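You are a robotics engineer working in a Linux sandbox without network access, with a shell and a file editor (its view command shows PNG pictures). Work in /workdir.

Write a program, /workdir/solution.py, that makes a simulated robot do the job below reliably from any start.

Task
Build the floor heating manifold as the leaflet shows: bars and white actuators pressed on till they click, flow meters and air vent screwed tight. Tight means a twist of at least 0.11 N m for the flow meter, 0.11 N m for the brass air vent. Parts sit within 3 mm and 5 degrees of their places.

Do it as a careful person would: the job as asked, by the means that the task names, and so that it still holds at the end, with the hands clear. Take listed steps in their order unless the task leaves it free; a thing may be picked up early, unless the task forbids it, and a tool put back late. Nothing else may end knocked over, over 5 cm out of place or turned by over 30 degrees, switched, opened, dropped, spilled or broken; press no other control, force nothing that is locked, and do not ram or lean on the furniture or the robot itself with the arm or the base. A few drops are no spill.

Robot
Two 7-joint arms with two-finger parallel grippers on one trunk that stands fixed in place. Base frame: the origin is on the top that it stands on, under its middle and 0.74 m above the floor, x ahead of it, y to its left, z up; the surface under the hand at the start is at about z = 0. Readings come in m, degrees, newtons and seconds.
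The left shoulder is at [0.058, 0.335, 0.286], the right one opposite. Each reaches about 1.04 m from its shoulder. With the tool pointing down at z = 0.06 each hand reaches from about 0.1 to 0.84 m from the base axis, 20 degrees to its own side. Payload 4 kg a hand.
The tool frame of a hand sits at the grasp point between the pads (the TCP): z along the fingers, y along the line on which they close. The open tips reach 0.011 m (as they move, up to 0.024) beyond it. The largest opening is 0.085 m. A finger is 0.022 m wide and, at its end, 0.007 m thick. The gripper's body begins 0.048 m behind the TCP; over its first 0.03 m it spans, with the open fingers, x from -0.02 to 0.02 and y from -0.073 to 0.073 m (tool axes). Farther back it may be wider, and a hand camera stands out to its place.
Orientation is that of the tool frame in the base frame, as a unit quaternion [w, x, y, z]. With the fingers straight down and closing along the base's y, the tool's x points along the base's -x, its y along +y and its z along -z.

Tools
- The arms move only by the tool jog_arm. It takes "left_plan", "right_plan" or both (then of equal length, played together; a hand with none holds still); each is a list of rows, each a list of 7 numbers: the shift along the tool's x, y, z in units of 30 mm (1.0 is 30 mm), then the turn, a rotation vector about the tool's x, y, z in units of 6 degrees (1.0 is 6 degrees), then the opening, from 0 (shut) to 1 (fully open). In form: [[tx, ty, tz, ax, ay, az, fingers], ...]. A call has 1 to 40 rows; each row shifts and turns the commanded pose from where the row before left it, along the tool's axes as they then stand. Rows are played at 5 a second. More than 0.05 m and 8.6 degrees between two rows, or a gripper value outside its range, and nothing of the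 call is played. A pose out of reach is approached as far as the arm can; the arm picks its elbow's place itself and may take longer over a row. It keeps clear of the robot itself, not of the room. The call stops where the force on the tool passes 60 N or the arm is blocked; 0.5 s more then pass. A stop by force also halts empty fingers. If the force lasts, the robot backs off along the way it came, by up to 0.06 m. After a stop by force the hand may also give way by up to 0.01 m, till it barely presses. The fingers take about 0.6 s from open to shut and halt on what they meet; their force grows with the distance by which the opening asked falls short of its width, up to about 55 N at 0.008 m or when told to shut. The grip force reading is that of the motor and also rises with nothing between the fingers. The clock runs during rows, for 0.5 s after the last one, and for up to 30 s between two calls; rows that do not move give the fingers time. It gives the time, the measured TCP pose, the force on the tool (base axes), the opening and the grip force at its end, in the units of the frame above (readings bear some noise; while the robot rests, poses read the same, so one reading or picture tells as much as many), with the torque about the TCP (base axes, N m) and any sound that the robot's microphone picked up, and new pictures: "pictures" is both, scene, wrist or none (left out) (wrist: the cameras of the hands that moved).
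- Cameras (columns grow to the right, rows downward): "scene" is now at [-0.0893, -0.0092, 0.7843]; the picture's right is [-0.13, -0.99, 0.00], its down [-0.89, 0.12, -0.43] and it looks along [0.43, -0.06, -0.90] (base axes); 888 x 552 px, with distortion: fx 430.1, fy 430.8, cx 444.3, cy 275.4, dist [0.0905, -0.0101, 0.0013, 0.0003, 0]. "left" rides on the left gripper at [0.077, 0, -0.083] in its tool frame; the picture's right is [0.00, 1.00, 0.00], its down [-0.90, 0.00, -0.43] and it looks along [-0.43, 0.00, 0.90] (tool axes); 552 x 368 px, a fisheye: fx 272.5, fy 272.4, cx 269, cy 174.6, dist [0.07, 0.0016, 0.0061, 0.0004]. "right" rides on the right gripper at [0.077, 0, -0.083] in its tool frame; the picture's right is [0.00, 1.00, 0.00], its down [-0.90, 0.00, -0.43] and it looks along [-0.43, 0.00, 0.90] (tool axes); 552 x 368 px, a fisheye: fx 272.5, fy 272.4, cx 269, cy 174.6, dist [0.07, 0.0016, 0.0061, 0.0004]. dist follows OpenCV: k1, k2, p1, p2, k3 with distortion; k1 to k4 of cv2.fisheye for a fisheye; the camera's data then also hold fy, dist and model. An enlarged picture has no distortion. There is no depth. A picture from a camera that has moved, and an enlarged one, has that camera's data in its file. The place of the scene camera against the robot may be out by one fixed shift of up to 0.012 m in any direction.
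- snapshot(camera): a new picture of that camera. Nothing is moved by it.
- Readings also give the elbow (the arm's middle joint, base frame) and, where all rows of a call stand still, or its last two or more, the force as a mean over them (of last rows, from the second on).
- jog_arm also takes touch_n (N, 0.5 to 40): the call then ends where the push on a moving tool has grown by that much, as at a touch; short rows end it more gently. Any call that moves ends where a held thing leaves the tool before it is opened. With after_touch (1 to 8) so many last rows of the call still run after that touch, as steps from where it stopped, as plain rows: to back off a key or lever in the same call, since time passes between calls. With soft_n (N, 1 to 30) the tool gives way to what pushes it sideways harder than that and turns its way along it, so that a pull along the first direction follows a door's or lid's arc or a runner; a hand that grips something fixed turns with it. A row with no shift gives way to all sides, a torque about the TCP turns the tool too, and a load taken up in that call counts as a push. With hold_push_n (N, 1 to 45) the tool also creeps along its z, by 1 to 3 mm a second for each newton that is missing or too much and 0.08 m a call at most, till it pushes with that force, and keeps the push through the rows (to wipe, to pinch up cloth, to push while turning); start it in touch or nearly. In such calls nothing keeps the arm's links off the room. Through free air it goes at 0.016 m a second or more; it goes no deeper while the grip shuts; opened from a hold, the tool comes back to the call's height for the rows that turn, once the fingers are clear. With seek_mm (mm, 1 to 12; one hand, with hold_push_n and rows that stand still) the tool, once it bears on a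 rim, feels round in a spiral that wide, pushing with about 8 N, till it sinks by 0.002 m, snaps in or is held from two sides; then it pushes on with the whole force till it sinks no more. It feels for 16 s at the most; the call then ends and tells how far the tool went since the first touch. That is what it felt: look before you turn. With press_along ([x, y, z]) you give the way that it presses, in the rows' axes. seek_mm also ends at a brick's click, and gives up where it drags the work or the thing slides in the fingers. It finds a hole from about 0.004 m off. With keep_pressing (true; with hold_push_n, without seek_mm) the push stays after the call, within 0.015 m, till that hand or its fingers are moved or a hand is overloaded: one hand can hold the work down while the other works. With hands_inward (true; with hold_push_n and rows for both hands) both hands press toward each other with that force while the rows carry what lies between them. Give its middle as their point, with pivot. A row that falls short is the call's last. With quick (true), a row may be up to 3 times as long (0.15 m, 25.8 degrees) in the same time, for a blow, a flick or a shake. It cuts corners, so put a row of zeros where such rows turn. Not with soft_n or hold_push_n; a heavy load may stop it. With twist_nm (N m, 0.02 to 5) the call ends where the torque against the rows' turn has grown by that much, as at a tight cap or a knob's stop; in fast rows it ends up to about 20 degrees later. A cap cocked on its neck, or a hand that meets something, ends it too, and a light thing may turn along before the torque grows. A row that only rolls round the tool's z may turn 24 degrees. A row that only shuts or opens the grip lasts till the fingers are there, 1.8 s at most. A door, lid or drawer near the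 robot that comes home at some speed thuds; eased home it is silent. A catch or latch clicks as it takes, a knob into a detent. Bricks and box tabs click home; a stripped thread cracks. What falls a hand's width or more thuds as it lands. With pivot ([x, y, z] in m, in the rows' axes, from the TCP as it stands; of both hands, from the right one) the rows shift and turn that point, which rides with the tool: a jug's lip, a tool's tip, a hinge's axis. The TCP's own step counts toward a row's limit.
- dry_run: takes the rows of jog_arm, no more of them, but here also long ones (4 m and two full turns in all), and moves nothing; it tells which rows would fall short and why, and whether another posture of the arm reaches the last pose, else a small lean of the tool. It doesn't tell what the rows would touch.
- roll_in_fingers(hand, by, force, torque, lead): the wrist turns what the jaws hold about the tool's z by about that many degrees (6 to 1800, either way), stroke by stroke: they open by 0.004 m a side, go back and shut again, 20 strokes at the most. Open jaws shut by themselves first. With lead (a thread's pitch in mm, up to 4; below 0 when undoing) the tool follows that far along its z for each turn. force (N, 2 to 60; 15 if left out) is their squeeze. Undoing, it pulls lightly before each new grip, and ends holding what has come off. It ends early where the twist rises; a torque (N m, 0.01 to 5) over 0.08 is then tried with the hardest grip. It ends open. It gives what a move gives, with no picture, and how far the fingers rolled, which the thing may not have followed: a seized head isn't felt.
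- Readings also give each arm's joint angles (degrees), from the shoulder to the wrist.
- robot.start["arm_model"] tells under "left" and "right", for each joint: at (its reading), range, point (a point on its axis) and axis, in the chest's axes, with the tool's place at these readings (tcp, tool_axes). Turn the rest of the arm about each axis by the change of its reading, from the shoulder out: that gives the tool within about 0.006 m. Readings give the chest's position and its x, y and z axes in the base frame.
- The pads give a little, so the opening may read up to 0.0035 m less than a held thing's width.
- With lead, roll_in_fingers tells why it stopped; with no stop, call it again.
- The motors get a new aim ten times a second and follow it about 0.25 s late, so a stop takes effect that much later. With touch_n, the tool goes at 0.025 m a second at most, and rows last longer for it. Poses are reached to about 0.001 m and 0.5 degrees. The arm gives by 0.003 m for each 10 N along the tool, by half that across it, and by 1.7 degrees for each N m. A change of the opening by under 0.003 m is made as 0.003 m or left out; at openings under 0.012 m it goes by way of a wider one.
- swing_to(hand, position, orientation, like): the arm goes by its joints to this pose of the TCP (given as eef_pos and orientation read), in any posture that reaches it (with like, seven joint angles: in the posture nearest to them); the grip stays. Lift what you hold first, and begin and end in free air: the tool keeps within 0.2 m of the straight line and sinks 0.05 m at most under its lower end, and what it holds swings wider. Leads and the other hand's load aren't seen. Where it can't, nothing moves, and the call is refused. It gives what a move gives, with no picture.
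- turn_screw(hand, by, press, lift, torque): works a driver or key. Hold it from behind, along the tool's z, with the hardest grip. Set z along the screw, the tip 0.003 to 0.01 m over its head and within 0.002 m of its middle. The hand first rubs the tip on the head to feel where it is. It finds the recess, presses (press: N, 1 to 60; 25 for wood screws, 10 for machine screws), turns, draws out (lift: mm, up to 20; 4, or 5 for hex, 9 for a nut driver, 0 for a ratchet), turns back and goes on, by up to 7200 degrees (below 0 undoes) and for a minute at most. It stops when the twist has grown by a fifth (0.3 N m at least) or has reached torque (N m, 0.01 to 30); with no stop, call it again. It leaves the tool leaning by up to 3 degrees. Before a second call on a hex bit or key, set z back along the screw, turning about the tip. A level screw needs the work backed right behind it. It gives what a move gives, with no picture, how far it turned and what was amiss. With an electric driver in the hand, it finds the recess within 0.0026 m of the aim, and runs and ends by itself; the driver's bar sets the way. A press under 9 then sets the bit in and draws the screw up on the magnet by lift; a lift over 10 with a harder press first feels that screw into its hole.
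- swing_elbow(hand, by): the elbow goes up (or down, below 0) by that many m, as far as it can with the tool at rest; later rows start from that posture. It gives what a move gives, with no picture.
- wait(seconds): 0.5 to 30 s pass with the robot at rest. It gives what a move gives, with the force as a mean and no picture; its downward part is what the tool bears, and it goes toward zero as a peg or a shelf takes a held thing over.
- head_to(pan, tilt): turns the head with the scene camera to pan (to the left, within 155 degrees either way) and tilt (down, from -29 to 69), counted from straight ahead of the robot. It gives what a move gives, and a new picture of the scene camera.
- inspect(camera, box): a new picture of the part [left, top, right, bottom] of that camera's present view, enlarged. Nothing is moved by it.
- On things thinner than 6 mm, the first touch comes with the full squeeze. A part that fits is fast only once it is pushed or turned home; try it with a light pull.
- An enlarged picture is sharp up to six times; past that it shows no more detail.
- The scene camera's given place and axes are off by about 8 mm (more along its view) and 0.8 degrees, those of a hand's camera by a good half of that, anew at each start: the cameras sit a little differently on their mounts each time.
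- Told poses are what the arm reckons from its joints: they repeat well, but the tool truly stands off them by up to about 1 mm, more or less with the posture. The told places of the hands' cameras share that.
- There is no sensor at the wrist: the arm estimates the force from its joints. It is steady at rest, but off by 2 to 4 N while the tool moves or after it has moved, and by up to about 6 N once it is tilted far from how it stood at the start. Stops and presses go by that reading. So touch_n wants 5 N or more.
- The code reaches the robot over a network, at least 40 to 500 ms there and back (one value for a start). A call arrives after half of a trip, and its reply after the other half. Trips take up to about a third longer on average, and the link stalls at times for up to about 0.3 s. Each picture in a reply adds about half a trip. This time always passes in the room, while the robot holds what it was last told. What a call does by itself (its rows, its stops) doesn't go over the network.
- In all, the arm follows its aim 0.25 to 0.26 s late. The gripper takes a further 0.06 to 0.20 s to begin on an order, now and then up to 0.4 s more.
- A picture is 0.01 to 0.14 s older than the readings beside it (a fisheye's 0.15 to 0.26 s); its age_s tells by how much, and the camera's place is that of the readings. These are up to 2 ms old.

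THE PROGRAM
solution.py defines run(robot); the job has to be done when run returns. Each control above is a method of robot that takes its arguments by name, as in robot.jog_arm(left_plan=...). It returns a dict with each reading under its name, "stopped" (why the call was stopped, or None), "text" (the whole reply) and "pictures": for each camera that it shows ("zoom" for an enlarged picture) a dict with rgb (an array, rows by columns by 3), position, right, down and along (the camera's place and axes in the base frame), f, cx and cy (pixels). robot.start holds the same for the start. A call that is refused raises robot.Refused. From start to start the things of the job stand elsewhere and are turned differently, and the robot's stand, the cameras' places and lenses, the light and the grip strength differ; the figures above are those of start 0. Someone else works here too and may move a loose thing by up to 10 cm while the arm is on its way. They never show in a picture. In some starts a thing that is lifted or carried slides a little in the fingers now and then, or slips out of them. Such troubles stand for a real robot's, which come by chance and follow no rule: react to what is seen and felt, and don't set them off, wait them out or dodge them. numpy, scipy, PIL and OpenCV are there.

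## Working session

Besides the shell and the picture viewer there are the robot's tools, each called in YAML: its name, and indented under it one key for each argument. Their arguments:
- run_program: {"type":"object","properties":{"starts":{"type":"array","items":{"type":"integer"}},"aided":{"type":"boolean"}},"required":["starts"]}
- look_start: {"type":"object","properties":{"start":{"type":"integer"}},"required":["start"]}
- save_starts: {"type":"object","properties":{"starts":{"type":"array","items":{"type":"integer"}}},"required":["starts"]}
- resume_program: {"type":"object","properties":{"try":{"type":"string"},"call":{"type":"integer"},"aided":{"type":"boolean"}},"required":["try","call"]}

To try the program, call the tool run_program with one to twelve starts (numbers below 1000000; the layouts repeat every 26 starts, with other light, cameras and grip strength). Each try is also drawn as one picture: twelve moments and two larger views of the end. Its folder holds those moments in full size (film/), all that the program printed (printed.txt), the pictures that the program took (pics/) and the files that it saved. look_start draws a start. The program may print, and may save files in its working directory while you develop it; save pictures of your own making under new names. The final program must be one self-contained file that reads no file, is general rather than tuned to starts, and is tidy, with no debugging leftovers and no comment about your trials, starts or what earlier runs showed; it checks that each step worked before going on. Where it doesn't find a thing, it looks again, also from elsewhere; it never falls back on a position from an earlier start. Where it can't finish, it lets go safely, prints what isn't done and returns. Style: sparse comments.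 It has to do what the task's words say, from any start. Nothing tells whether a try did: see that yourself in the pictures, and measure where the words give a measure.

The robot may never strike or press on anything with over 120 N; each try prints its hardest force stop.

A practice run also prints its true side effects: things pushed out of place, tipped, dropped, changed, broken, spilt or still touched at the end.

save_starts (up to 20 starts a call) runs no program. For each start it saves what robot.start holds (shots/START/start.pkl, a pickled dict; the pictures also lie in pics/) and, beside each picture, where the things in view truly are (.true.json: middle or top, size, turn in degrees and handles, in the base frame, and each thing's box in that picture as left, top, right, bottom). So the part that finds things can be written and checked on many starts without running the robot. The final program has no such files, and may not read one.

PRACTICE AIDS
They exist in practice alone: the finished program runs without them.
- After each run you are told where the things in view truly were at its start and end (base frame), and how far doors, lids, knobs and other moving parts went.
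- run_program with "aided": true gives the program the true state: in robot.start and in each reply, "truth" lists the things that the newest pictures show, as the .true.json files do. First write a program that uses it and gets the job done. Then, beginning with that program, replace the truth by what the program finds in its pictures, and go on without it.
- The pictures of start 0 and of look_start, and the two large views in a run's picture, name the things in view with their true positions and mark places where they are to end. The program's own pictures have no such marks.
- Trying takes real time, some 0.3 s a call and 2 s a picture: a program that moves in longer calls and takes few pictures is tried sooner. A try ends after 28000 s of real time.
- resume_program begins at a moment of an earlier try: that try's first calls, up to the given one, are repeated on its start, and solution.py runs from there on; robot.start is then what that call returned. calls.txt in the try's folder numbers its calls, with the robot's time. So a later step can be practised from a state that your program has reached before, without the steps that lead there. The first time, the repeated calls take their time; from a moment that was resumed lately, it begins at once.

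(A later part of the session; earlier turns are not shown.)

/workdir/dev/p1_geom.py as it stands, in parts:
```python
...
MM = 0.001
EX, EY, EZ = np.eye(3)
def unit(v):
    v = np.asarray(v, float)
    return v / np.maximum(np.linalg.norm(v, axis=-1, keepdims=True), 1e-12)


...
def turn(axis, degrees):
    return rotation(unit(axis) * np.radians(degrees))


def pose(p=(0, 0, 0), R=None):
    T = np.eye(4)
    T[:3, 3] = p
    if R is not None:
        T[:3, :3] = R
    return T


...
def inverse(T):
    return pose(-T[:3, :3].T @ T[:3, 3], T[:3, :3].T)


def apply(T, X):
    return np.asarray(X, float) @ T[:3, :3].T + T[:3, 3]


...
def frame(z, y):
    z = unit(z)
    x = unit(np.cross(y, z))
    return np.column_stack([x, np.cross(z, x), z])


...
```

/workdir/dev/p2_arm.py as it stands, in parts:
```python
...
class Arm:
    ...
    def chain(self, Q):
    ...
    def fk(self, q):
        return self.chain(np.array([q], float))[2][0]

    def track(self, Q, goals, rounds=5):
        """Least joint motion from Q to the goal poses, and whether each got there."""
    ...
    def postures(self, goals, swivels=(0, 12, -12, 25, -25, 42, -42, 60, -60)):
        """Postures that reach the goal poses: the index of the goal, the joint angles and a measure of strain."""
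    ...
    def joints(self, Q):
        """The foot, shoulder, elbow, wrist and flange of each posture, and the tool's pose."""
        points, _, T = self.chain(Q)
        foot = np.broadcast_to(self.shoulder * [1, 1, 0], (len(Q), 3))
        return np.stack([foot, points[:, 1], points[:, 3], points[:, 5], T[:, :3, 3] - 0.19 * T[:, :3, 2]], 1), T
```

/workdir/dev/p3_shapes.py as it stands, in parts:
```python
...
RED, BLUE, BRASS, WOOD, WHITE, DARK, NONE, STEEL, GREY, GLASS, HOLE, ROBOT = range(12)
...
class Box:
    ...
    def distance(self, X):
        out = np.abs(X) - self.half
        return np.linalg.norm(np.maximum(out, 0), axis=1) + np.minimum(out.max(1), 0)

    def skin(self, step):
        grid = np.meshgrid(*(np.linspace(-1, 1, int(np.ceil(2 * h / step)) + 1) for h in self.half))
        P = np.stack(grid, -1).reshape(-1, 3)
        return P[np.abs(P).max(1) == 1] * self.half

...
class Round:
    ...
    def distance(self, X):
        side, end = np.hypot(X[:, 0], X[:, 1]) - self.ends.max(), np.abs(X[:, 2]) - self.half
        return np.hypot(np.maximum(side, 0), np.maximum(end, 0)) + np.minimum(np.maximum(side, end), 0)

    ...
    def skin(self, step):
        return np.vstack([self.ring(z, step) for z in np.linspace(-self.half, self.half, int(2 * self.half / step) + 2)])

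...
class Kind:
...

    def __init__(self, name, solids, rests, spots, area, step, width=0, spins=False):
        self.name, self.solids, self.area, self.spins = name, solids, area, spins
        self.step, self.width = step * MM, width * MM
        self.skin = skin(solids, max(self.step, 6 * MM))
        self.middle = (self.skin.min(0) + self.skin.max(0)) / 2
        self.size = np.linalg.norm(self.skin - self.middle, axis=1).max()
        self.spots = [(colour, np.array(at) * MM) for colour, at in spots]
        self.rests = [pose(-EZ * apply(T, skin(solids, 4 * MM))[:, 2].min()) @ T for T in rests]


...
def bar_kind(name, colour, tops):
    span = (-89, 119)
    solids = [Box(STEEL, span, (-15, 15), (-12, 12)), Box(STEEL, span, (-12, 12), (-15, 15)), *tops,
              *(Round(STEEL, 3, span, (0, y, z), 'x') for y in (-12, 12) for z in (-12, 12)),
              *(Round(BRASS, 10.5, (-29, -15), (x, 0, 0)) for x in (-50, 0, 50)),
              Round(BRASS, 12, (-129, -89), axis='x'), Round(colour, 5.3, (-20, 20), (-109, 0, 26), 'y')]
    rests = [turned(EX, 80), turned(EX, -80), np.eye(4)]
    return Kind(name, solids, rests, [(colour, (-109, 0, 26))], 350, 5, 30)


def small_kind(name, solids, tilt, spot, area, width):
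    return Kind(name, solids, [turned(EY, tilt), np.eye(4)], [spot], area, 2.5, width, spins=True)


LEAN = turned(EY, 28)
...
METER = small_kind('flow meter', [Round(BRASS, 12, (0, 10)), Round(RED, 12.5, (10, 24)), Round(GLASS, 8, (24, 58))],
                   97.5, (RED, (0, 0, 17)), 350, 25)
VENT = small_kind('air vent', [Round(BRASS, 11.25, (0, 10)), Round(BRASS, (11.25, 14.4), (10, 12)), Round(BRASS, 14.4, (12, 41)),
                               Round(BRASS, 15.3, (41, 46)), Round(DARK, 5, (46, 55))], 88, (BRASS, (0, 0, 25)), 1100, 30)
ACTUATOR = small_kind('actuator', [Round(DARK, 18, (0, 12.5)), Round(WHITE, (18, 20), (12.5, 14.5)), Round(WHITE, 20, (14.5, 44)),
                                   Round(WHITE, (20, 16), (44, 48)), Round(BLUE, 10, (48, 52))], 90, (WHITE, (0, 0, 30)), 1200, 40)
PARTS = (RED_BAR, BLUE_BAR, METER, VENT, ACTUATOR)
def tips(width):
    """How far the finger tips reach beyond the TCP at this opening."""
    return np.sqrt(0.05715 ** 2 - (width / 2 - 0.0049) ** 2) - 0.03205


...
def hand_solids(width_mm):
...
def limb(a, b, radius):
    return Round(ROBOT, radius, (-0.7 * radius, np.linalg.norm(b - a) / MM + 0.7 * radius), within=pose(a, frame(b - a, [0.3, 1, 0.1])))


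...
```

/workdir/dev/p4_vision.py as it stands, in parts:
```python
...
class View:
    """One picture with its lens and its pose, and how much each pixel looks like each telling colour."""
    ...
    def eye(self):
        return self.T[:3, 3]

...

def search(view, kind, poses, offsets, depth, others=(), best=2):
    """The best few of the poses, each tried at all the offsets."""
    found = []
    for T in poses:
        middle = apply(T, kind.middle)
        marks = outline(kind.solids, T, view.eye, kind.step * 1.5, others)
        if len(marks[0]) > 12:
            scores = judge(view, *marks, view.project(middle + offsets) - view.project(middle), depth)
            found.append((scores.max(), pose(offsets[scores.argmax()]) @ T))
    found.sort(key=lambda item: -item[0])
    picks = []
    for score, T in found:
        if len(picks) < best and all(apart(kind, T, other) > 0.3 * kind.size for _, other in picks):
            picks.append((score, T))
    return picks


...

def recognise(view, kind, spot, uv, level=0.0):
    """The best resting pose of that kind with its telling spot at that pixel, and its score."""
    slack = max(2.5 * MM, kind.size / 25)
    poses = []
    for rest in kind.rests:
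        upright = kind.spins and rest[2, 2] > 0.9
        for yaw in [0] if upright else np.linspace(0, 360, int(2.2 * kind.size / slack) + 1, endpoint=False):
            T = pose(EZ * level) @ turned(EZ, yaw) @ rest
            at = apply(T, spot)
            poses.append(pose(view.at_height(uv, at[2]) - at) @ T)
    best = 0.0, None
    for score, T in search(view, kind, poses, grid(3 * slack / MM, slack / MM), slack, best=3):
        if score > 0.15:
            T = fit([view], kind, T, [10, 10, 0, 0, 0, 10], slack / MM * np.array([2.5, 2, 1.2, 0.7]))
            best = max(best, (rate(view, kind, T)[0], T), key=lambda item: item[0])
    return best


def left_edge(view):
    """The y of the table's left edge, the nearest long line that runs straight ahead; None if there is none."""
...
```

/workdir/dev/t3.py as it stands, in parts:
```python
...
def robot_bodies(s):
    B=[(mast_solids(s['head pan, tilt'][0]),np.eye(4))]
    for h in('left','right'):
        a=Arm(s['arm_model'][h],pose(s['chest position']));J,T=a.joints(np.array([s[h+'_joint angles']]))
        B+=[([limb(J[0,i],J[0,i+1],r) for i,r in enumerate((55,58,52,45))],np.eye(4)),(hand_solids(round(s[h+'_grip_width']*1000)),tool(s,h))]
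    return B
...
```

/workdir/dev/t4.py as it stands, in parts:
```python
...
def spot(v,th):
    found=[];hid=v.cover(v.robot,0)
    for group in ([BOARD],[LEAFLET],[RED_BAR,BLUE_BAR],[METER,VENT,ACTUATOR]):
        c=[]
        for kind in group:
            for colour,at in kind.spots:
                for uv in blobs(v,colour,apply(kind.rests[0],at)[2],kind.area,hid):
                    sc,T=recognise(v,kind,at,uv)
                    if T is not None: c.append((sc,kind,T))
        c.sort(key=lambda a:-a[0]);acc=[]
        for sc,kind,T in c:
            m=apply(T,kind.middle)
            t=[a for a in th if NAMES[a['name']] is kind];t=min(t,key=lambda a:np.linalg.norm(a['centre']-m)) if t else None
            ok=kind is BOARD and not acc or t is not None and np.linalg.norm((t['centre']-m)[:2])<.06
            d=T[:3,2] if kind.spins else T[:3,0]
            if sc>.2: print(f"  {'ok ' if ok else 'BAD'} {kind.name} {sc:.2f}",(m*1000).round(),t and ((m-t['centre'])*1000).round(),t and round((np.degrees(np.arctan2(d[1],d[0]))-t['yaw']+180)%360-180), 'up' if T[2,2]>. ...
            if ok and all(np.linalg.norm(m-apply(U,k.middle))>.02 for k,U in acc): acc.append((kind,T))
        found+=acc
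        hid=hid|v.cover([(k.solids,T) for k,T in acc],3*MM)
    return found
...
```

View /workdir/tmp/m.png

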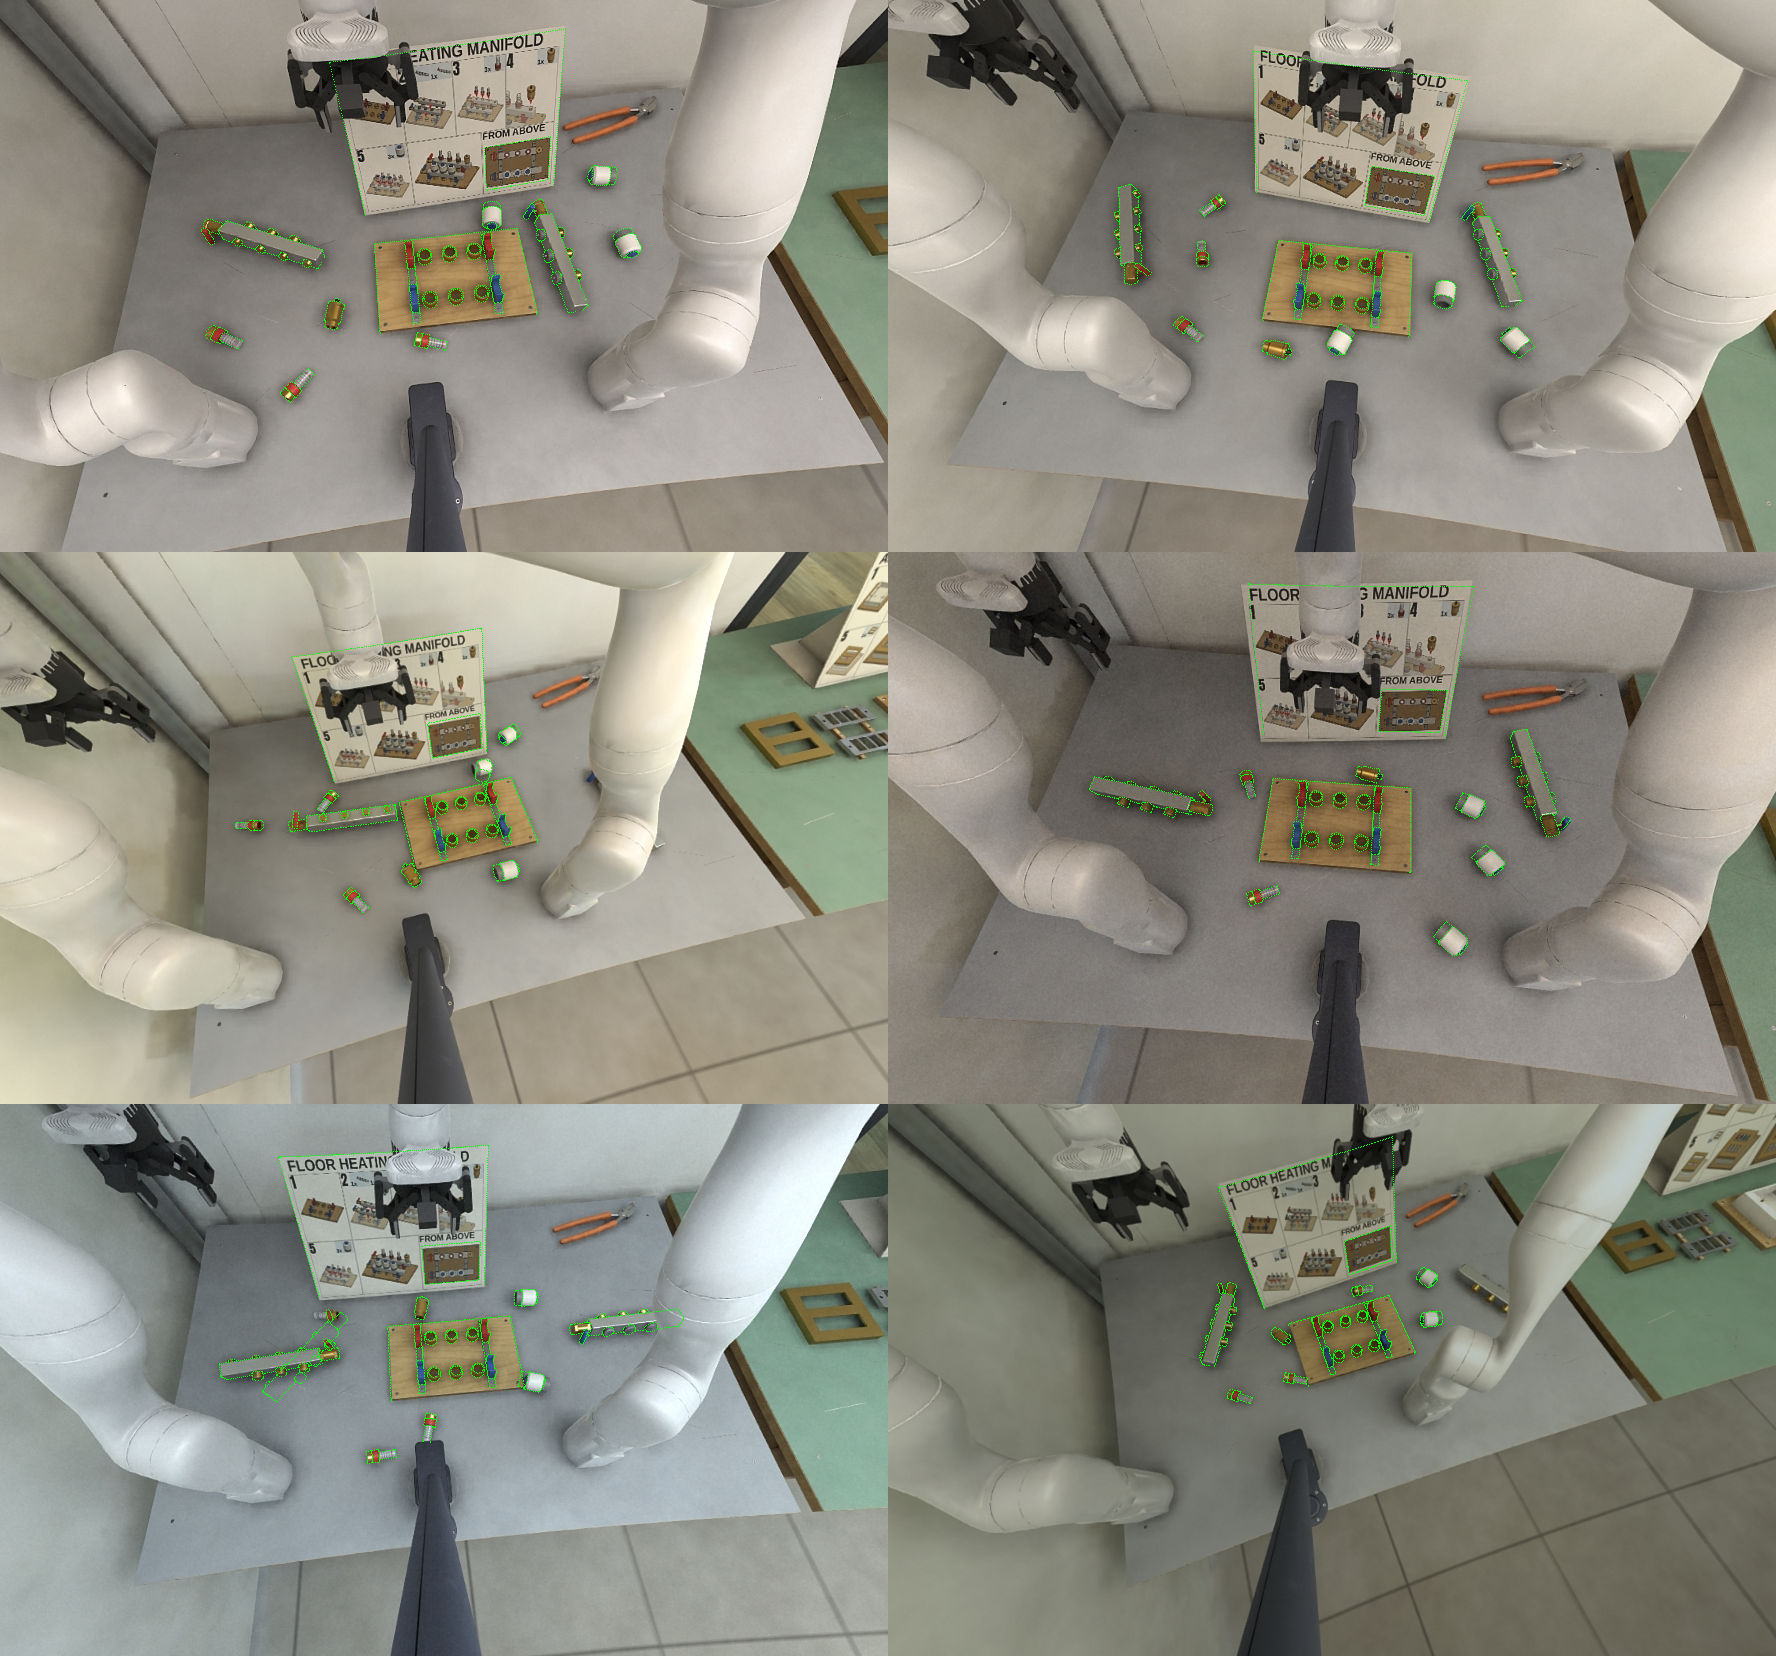

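```bash
cd /workdir
python3 - <<'E'
s=open('dev/p4_vision.py').read()
s=s.replace("""        if len(marks[0]) > 12:
            scores""","""        if len(marks[0]) > 12 and (colour is None or (marks[2] == colour).any()):
            scores""").replace("def search(view, kind, poses, offsets, depth, others=(), best=2):","def search(view, kind, poses, offsets, depth, others=(), colour=None, best=3):")
s=s.replace("def recognise(view, kind, spot, uv, level=0.0):","def recognise(view, kind, colour, spot, uv, level=0.0):").replace("slack, best=3):","slack, colour=colour):")
open('dev/p4_vision.py','w').write(s)
s=open('dev/t4.py').read().replace("recognise(v,kind,at,uv)","recognise(v,kind,colour,at,uv)");open('dev/t4.py','w').write(s)
E
cat > dev/p5_plan.py <<'E'


# ---------------------------------------------------------------- planning

TABLE = [Box(NONE, (-1500, 1500), (-1500, 1500), (-100, 0))], np.eye(4)
LEAFLET_HULL = [Box(NONE, (-6, 30), (-216, 216), (0, 303), LEAN), Box(NONE, (60, 200), (-216, 216), (0, 110)),
                Box(NONE, (115, 175), (-216, 216), (0, 240))]
LINK, SHARE, GIRTH = np.array([(1, u, 60 + 10 * (u > 0.9)) for u in np.linspace(0.15, 1, 9)]
                              + [(2, u, 52 + 6 * (u > 0.9)) for u in np.linspace(0.15, 1, 8)]
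                              + [(3, u, 44) for u in (0.35, 0.7, 1)]).T
LINK = LINK.astype(int)
TRANSIT, TIGHT = 15 * MM, 1.5 * MM


def carried(poses, points):
    return points @ poses[:, :3, :3].transpose(0, 2, 1) + poses[:, None, :3, 3]


def clearance(points, radii, bodies, cap=0.03):
    """For each set of spheres, its least distance from the bodies, up to cap."""
    flat, radii = points.reshape(-1, 3), np.broadcast_to(radii, points.shape[:2]).ravel()
    least, slack = np.full(len(flat), cap), cap + radii.max(initial=0)
    for solids, T in bodies:
        centres, sizes = apply(T, [s.T[:3, 3] for s in solids]), np.array([[s.size] for s in solids]) + slack
        near = np.arange(len(flat))
        for k, (lo, hi) in enumerate(zip((centres - sizes).min(0), (centres + sizes).max(0))):
            near = near[(flat[near, k] > lo) & (flat[near, k] < hi)]
        X = flat[near]
        for solid, centre, size in zip(solids, centres, sizes) if len(near) else ():
            close = ((X - centre) ** 2 @ np.ones(3)) < size ** 2
            if close.any():
                k = near[close]
                least[k] = np.minimum(least[k], solid.distance(apply(inverse(T @ solid.T), X[close])) - radii[k])
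    return least.reshape(points.shape[:2]).min(1)


def from_segment(points, a, b):
    d = (b - a)[:, None]
    u = np.clip(((points - a[:, None]) * d).sum(2) / (d * d).sum(2), 0, 1)
    return np.linalg.norm(points - a[:, None] - u[..., None] * d, axis=2)


@functools.lru_cache(None)
def hand_points(width_mm):
    solids = hand_solids(width_mm)
    bulk, fingers = skin(solids[:6], 19 * MM), skin(solids[6:], 11.5 * MM)
    return np.vstack([bulk, fingers]), np.repeat([4 * MM, 0], [len(bulk), len(fingers)])


def hand_body(T, width):
    return hand_solids(round(width / MM)), T


def arm_body(arm, q):
    J = arm.joints(np.array([q]))[0][0]
    return [limb(a, b, r) for a, b, r in zip(J, J[1:], (52, 62, 54, 45))], np.eye(4)


def hand_gap(poses, width, bodies):
    points, radii = hand_points(round(width / MM))
    return clearance(carried(np.array(poses).reshape(-1, 4, 4), points), radii, bodies)


def shifted(poses, by):
    poses = np.array(poses)
    poses[..., :3, 3] += by
    return poses


class Mover:
    """Finds postures and routes for one arm among obstacles; load holds points of the carried thing in the tool's frame."""

    def __init__(self, arm, bodies, width, load=np.zeros((0, 3))):
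        self.arm, self.bodies, self.width, self.load = arm, [TABLE, *bodies], width, load

    def tool_gap(self, poses, laden=True):
        gaps = hand_gap(poses, self.width, self.bodies)
        if laden and len(self.load):
            gaps = np.minimum(gaps, clearance(carried(poses, self.load), 0, self.bodies))
        return gaps

    def arm_gap(self, Q):
        J, T = self.arm.joints(Q)
        spheres = J[:, LINK] + SHARE[:, None] * (J[:, LINK + 1] - J[:, LINK])
        tool = carried(T, np.vstack([hand_points(round(self.width / MM))[0][::7], self.load[::5]]))
        own = [from_segment(tool, J[:, 0], J[:, 1]) - 0.055, from_segment(tool, J[:, 1], J[:, 2]) - 0.065,
               from_segment(spheres[:, LINK > 1], J[:, 0], J[:, 1]) - 0.115]
        return np.minimum(clearance(spheres, GIRTH * MM, self.bodies), np.hstack(own).min(1))

    def gap(self, Q):
        return np.minimum(self.arm_gap(Q), self.tool_gap(self.arm.chain(Q)[2]))

    def follow(self, Q, poses):
        """Where the arm ends when the tool is led through these poses, and whether it gets there freely."""
        fine = np.ones(len(Q), bool)
        for goals in poses:
            Q, reached = self.arm.track(Q, goals)
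            fine &= reached & (self.arm.room(Q) > 2.5) & (self.arm_gap(Q) > 8 * MM)
        return Q, fine

    def ways_in(self, goals, backs, q):
        """Postures from which the tool can go straight to a goal, each begun at goal + back:
        the goal's index, the posture and its cost, the cheapest first."""
        goals = np.array(goals).reshape(-1, 4, 4)
        backs = np.broadcast_to(backs, (len(goals), 3))
        fine = (self.tool_gap(shifted(goals, backs)) > TRANSIT) & (self.tool_gap(goals, laden=False) > TIGHT)
        for u in (0.12, 0.25, 0.45, 0.7) if backs.any() else ():
            fine[fine] = self.tool_gap(shifted(goals, u * backs)[fine], laden=u > 0.2) > TIGHT
        index, Q, cost = self.arm.postures(goals[fine])
        index = np.flatnonzero(fine)[index]
        if len(Q):
            steps = (0, 0.25, 0.5, 0.75, 1) if backs.any() else (0,)
            start, fine = self.follow(Q, [shifted(goals[index], u * backs[index]) for u in steps])
            fine &= self.arm_gap(start) > TRANSIT
            cost = cost + (np.abs(start - Q).max(1) / 50) ** 2 + 0.25 * np.abs(start - q).max(1) / 60
            order = np.flatnonzero(fine)[np.argsort(cost[fine])]
            index, Q, cost = index[order], start[order], cost[order]
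        return index, Q, cost

    def clear(self, a, b, least):
        J = self.arm.joints(np.linspace(a, b, 7))[1]
        path = carried(J, np.array([[0.1, 0, -0.1], [0, 0, 0.02], [0, 0, -0.3], *self.load[::40]]))
        n = int(np.linalg.norm(np.diff(path, axis=0), axis=2).sum(0).max() / 0.015) + int(np.abs(b - a).max() / 10) + 2
        Q = np.linspace(a, b, n)
        return self.gap(Q[::4]).min() > least and self.gap(Q).min() > least

    def route(self, a, b):
        """Joint-space waypoints from a to b, or None; a start that is already close to something may keep that distance."""
        least = min(0.8 * TRANSIT, self.gap(np.array([a, b])).min() - 1.5 * MM)
        if self.clear(a, b, least):
            return [b]
        random = np.random.default_rng(0)
        ends = {0: [a], 1: [b]}
        for lift in (0.05, 0.12, 0.22):
            for k, q in enumerate((a, b)):
                raised, reached = self.arm.track(np.array([ends[k][-1]]), shifted(self.arm.fk(q), lift * EZ))
                if reached[0] and self.arm.room(raised)[0] > 2.5 and self.clear(ends[k][-1], raised[0], least):
                    ends[k].append(raised[0])
            if self.clear(ends[0][-1], ends[1][-1], least):
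                return ends[0][1:] + ends[1][::-1]
        first, last = ends[0][-1], ends[1][-1]
        for spread in np.linspace(5, 45, 12):
            middles = first + (last - first) * random.uniform(0.25, 0.75, (12, 7)) + random.normal(0, spread, (12, 7))
            for q in middles[(self.arm.room(middles) > 5) & (self.gap(middles) > TRANSIT)]:
                if self.clear(first, q, least) and self.clear(q, last, least):
                    return ends[0][1:] + [q] + ends[1][::-1]
        return None


def fitting_grasps(kind, spins):
    """Tool poses in the part's frame from which it can be pressed or screwed on, with their costs."""
    if kind.spins:
        reach = tips(kind.top_width)
        return [(pose(EZ * (z * MM + reach), frame(-EZ, y)), (z - 28) / 3) for z in (28, 31, 34) for y in spins]
    return [(pose([x * MM, 0, 8 * MM], frame(-EZ, y)), abs(x + 4) / 25)
            for x in (-4, -16, 12, -24, 20, -32, 28) for y in (EY, -EY)]


def side_grasps(kind, T):
    """Tool poses in the frame of a part that lies at T, across its long axis, with their costs."""
    if kind.spins:
        axis, spots, depths = EZ, ((12, 0), (8, 0.5)), ((13, 0), (10, 0.1), (7.5, 0.4), (5, 1.5))
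        ways = [(turn(EZ, roll) @ -unit(T[2, :3] * [1, 1, 0] + 1e-6), (roll / 20) ** 2) for roll in range(-36, 37, 12)]
    else:
        axis, spots, depths = EX, ((-25, 0), (25, 0.3)), ((11, 0), (8, 0.5), (5, 1.5))
        ways = [(-EY * np.sign(T[2, 1]), 0)]
    grasps = []
    for (way, a), pitch, flip, (spot, b), (depth, c) in itertools.product(ways, range(-45, 46, 15), (1, -1), spots, depths):
        z = way * np.cos(np.radians(pitch)) + axis * np.sin(np.radians(pitch))
        G = pose(axis * spot * MM + (depth * MM - tips(kind.width)) * z, frame(z, flip * np.cross(way, axis)))
        grasps.append((G, a + b + c + (pitch / 28) ** 2 + 0.4 * (kind.spins and G[2, 0] > 0)))
    return grasps


def grasp_choices(kind, T, bodies):
    """Grasps of the part at T that leave the fingers room: tool pose, opening, whether it suits fitting, and cost."""
    upright = T[2, 2] > 0.75
    if upright:
        grasps = fitting_grasps(kind, [turn(EZ, a) @ EY for a in range(0, 360, 30)])
    else:
        grasps = side_grasps(kind, T)
    poses, costs = T @ np.array([G for G, _ in grasps]), np.array([cost for _, cost in grasps])
    width = kind.top_width if upright else kind.width
    floor = hand_gap(poses, width, [TABLE]) > 2.2 * MM
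    poses, costs = poses[floor & (poses[:, 2, 2] < -0.55)], costs[floor & (poses[:, 2, 2] < -0.55)]
    if not kind.spins:
        between = hand_gap(poses, width + 4 * MM, [(kind.solids, T)]) > 1.2 * MM
        poses, costs = poses[between], costs[between]
    best = {}
    for play, extra in ((20, 0), (12, 0.3), (7, 1.2)):
        opening = width + play * MM
        gaps = np.minimum(hand_gap(poses, opening, bodies), hand_gap(poses, width, bodies))
        for G, gap_, cost in zip(poses, gaps, costs + extra + 4 * (1 - np.minimum(gaps / (7 * MM), 1)) ** 2):
            key = tuple(np.round(G[:3, :3], 2).ravel()), 0 if kind.spins else round((inverse(T) @ G)[0, 3], 2)
            if gap_ > TIGHT and cost < best.get(key, [np.inf])[-1]:
                best[key] = G, opening, upright, cost
    return sorted(best.values(), key=lambda choice: choice[-1])


def takings(kind, held):
    """Fitting grasps (in the giver's tool frame) that the other hand can take of a part held at that pose, with costs."""
    across = held[1, :3]
    found = []
    for G, cost in fitting_grasps(kind, [across, -across]):
        B = held @ G
        coming = shifted([B] * 4, -B[:3, 2] * np.array([[0], [0.012], [0.03], [0.06]]))
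        leaving = shifted([B] * 4, EZ * np.array([[0], [0.012], [0.03], [0.06]]))
        giver = hand_body(np.eye(4), kind.width)
        room = min(hand_gap(coming, kind.top_width + 16 * MM, [giver]).min(), hand_gap(B, kind.top_width, [giver])[0],
                   hand_gap(leaving, kind.top_width, [hand_body(np.eye(4), kind.width + 14 * MM)]).min())
        if room > 2.5 * MM:
            found.append((B, cost + 3 * (1 - min(room / (8 * MM if kind.spins else 16 * MM), 1)) ** 2))
    return sorted(found, key=lambda item: item[1])


def meetings(B, towards, places):
    """Poses of the giver's tool for a handover to a tool at B (in its frame), with costs; towards is the taker's side."""
    own = pose(R=frame(EZ + B[:3, 2], EZ - B[:3, 2]))
    found = []
    for (place, cost), heading, lean in itertools.product(places, (0, -25, 25), (0, -15, 15)):
        R = turn(EZ, heading) @ turn(EX, lean) @ frame(-EZ, towards * EY)
        found.append((pose(place, R) @ inverse(own), cost + (heading / 50) ** 2 + (lean / 30) ** 2))
    return found


def viewpoints(target, mount, distance):
    """Tool poses that aim the hand's camera at the target, with the tool's lean (degrees) and heading."""
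    found = []
    for lean, side in [(0, 0), *itertools.product((20, 38), range(0, 360, 60))]:
        for heading in range(0, 360, 45):
            R = turn(turn(EZ, side) @ EY, lean) @ turn(EZ, heading) @ frame(-EZ, -EY) @ turn(EY, 12)
            found.append((pose(target - distance * R @ turn(EY, -12) @ EZ - R @ mount, R), lean, heading))
    return found
E
python3 - <<'E'
s=open('dev/p3_shapes.py').read()
s=s.replace("step, width=0, spins=False):","step, widths=(0, 0), spins=False):").replace("self.step, self.width = step * MM, width * MM","self.step, self.width, self.top_width = np.array([step, *widths]) * MM")
s=s.replace("350, 5, 30)","350, 5, (30, 30))").replace("area, width):","area, widths):").replace("2.5, width, spins","2.5, widths, spins")
s=s.replace("350, 25)","350, (25, 16))").replace("1100, 30)","1100, (28.8, 30.8))").replace("1200, 40)","1200, (40, 40))")
open('dev/p3_shapes.py','w').write(s)
E
cat > dev/mklay.py <<'E'
# layouts from truth + recognised directions; board from scene fit corrected by mean offset
exec(open('/workdir/dev/t4.py').read().split("if __name__ ==")[0].split("if __name__==")[0])
import io,contextlib
out={}
for i in map(int,sys.argv[1:]):
    s=pickle.load(open(f'shots/{i}/start.pkl','rb'));B=robot_bodies(s)
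    v=View(s['pictures']['scene'],robot=B)
    th=json.load(open(f'shots/{i}/pics/000_scene.true.json'))['things']
    f=io.StringIO()
    with contextlib.redirect_stdout(f): F=spot(v,th)
    open(f'tmp/spot{i}.txt','w').write(f.getvalue())
    pickle.dump(([(k.name,T) for k,T in F],th,left_edge(v)),open(f'tmp/lay{i}.pkl','wb'))
E
(python3 dev/mklay.py $(seq 0 12) & python3 dev/mklay.py $(seq 13 25); wait); cat tmp/spot*.txt | awk '{k=$1" "$2" "(($3~/^0/)?"":$3); s=($3~/^0/)?$3:$4; a[k]=a[k]" "s} END{for(k in a) print k":"a[k]}' | python3 -c "
import sys
for l in sorted(sys.stdin):
    k,v=l.split(':');v=sorted(map(float,v.split()));print(k,len(v),v[:12] if k.startswith('ok') else v[-12:])"
```

```text
BAD actuator  17 [0.21, 0.21, 0.21, 0.21, 0.22, 0.22, 0.25, 0.27, 0.27, 0.28, 0.33, 0.47]
BAD air vent 67 [0.4, 0.42, 0.42, 0.44, 0.45, 0.49, 0.5, 0.5, 0.55, 0.56, 0.63, 0.67]
BAD blue bar 11 [0.22, 0.22, 0.22, 0.23, 0.24, 0.25, 0.25, 0.26, 0.29, 0.3, 0.32]
BAD board  64 [0.52, 0.52, 0.52, 0.52, 0.53, 0.54, 0.54, 0.54, 0.54, 0.55, 0.55, 0.55]
BAD leaflet  18 [0.22, 0.22, 0.23, 0.23, 0.23, 0.23, 0.24, 0.26, 0.26, 0.26, 0.3, 0.33]
BAD red bar 56 [0.35, 0.35, 0.36, 0.36, 0.37, 0.37, 0.37, 0.39, 0.4, 0.4, 0.4, 0.42]
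ok actuator  51 [0.26, 0.34, 0.36, 0.37, 0.42, 0.42, 0.42, 0.42, 0.43, 0.43, 0.43, 0.43]
ok air vent 23 [0.57, 0.62, 0.66, 0.66, 0.67, 0.68, 0.68, 0.7, 0.72, 0.73, 0.74, 0.74]
ok blue bar 15 [0.52, 0.55, 0.62, 0.63, 0.63, 0.63, 0.68, 0.7, 0.7, 0.7, 0.71, 0.72]
ok board  23 [0.42, 0.42, 0.44, 0.46, 0.47, 0.48, 0.49, 0.5, 0.5, 0.5, 0.51, 0.52]
ok flow meter 63 [0.59, 0.61, 0.62, 0.62, 0.64, 0.64, 0.65, 0.65, 0.65, 0.66, 0.67, 0.68]
ok leaflet  32 [0.2, 0.22, 0.23, 0.23, 0.25, 0.25, 0.36, 0.4, 0.41, 0.43, 0.43, 0.44]
ok red bar 23 [0.27, 0.34, 0.64, 0.65, 0.66, 0.67, 0.67, 0.68, 0.68, 0.69, 0.7, 0.72]Traceback (most recent call last):
  File "/workdir/dev/mklay.py", line 10, in <module>
    with contextlib.redirect_stdout(f): F=spot(v,th)
                                          ~~~~^^^^^^
  File "<string>", line 15, in spot
KeyError: 'water pump pliers'
```

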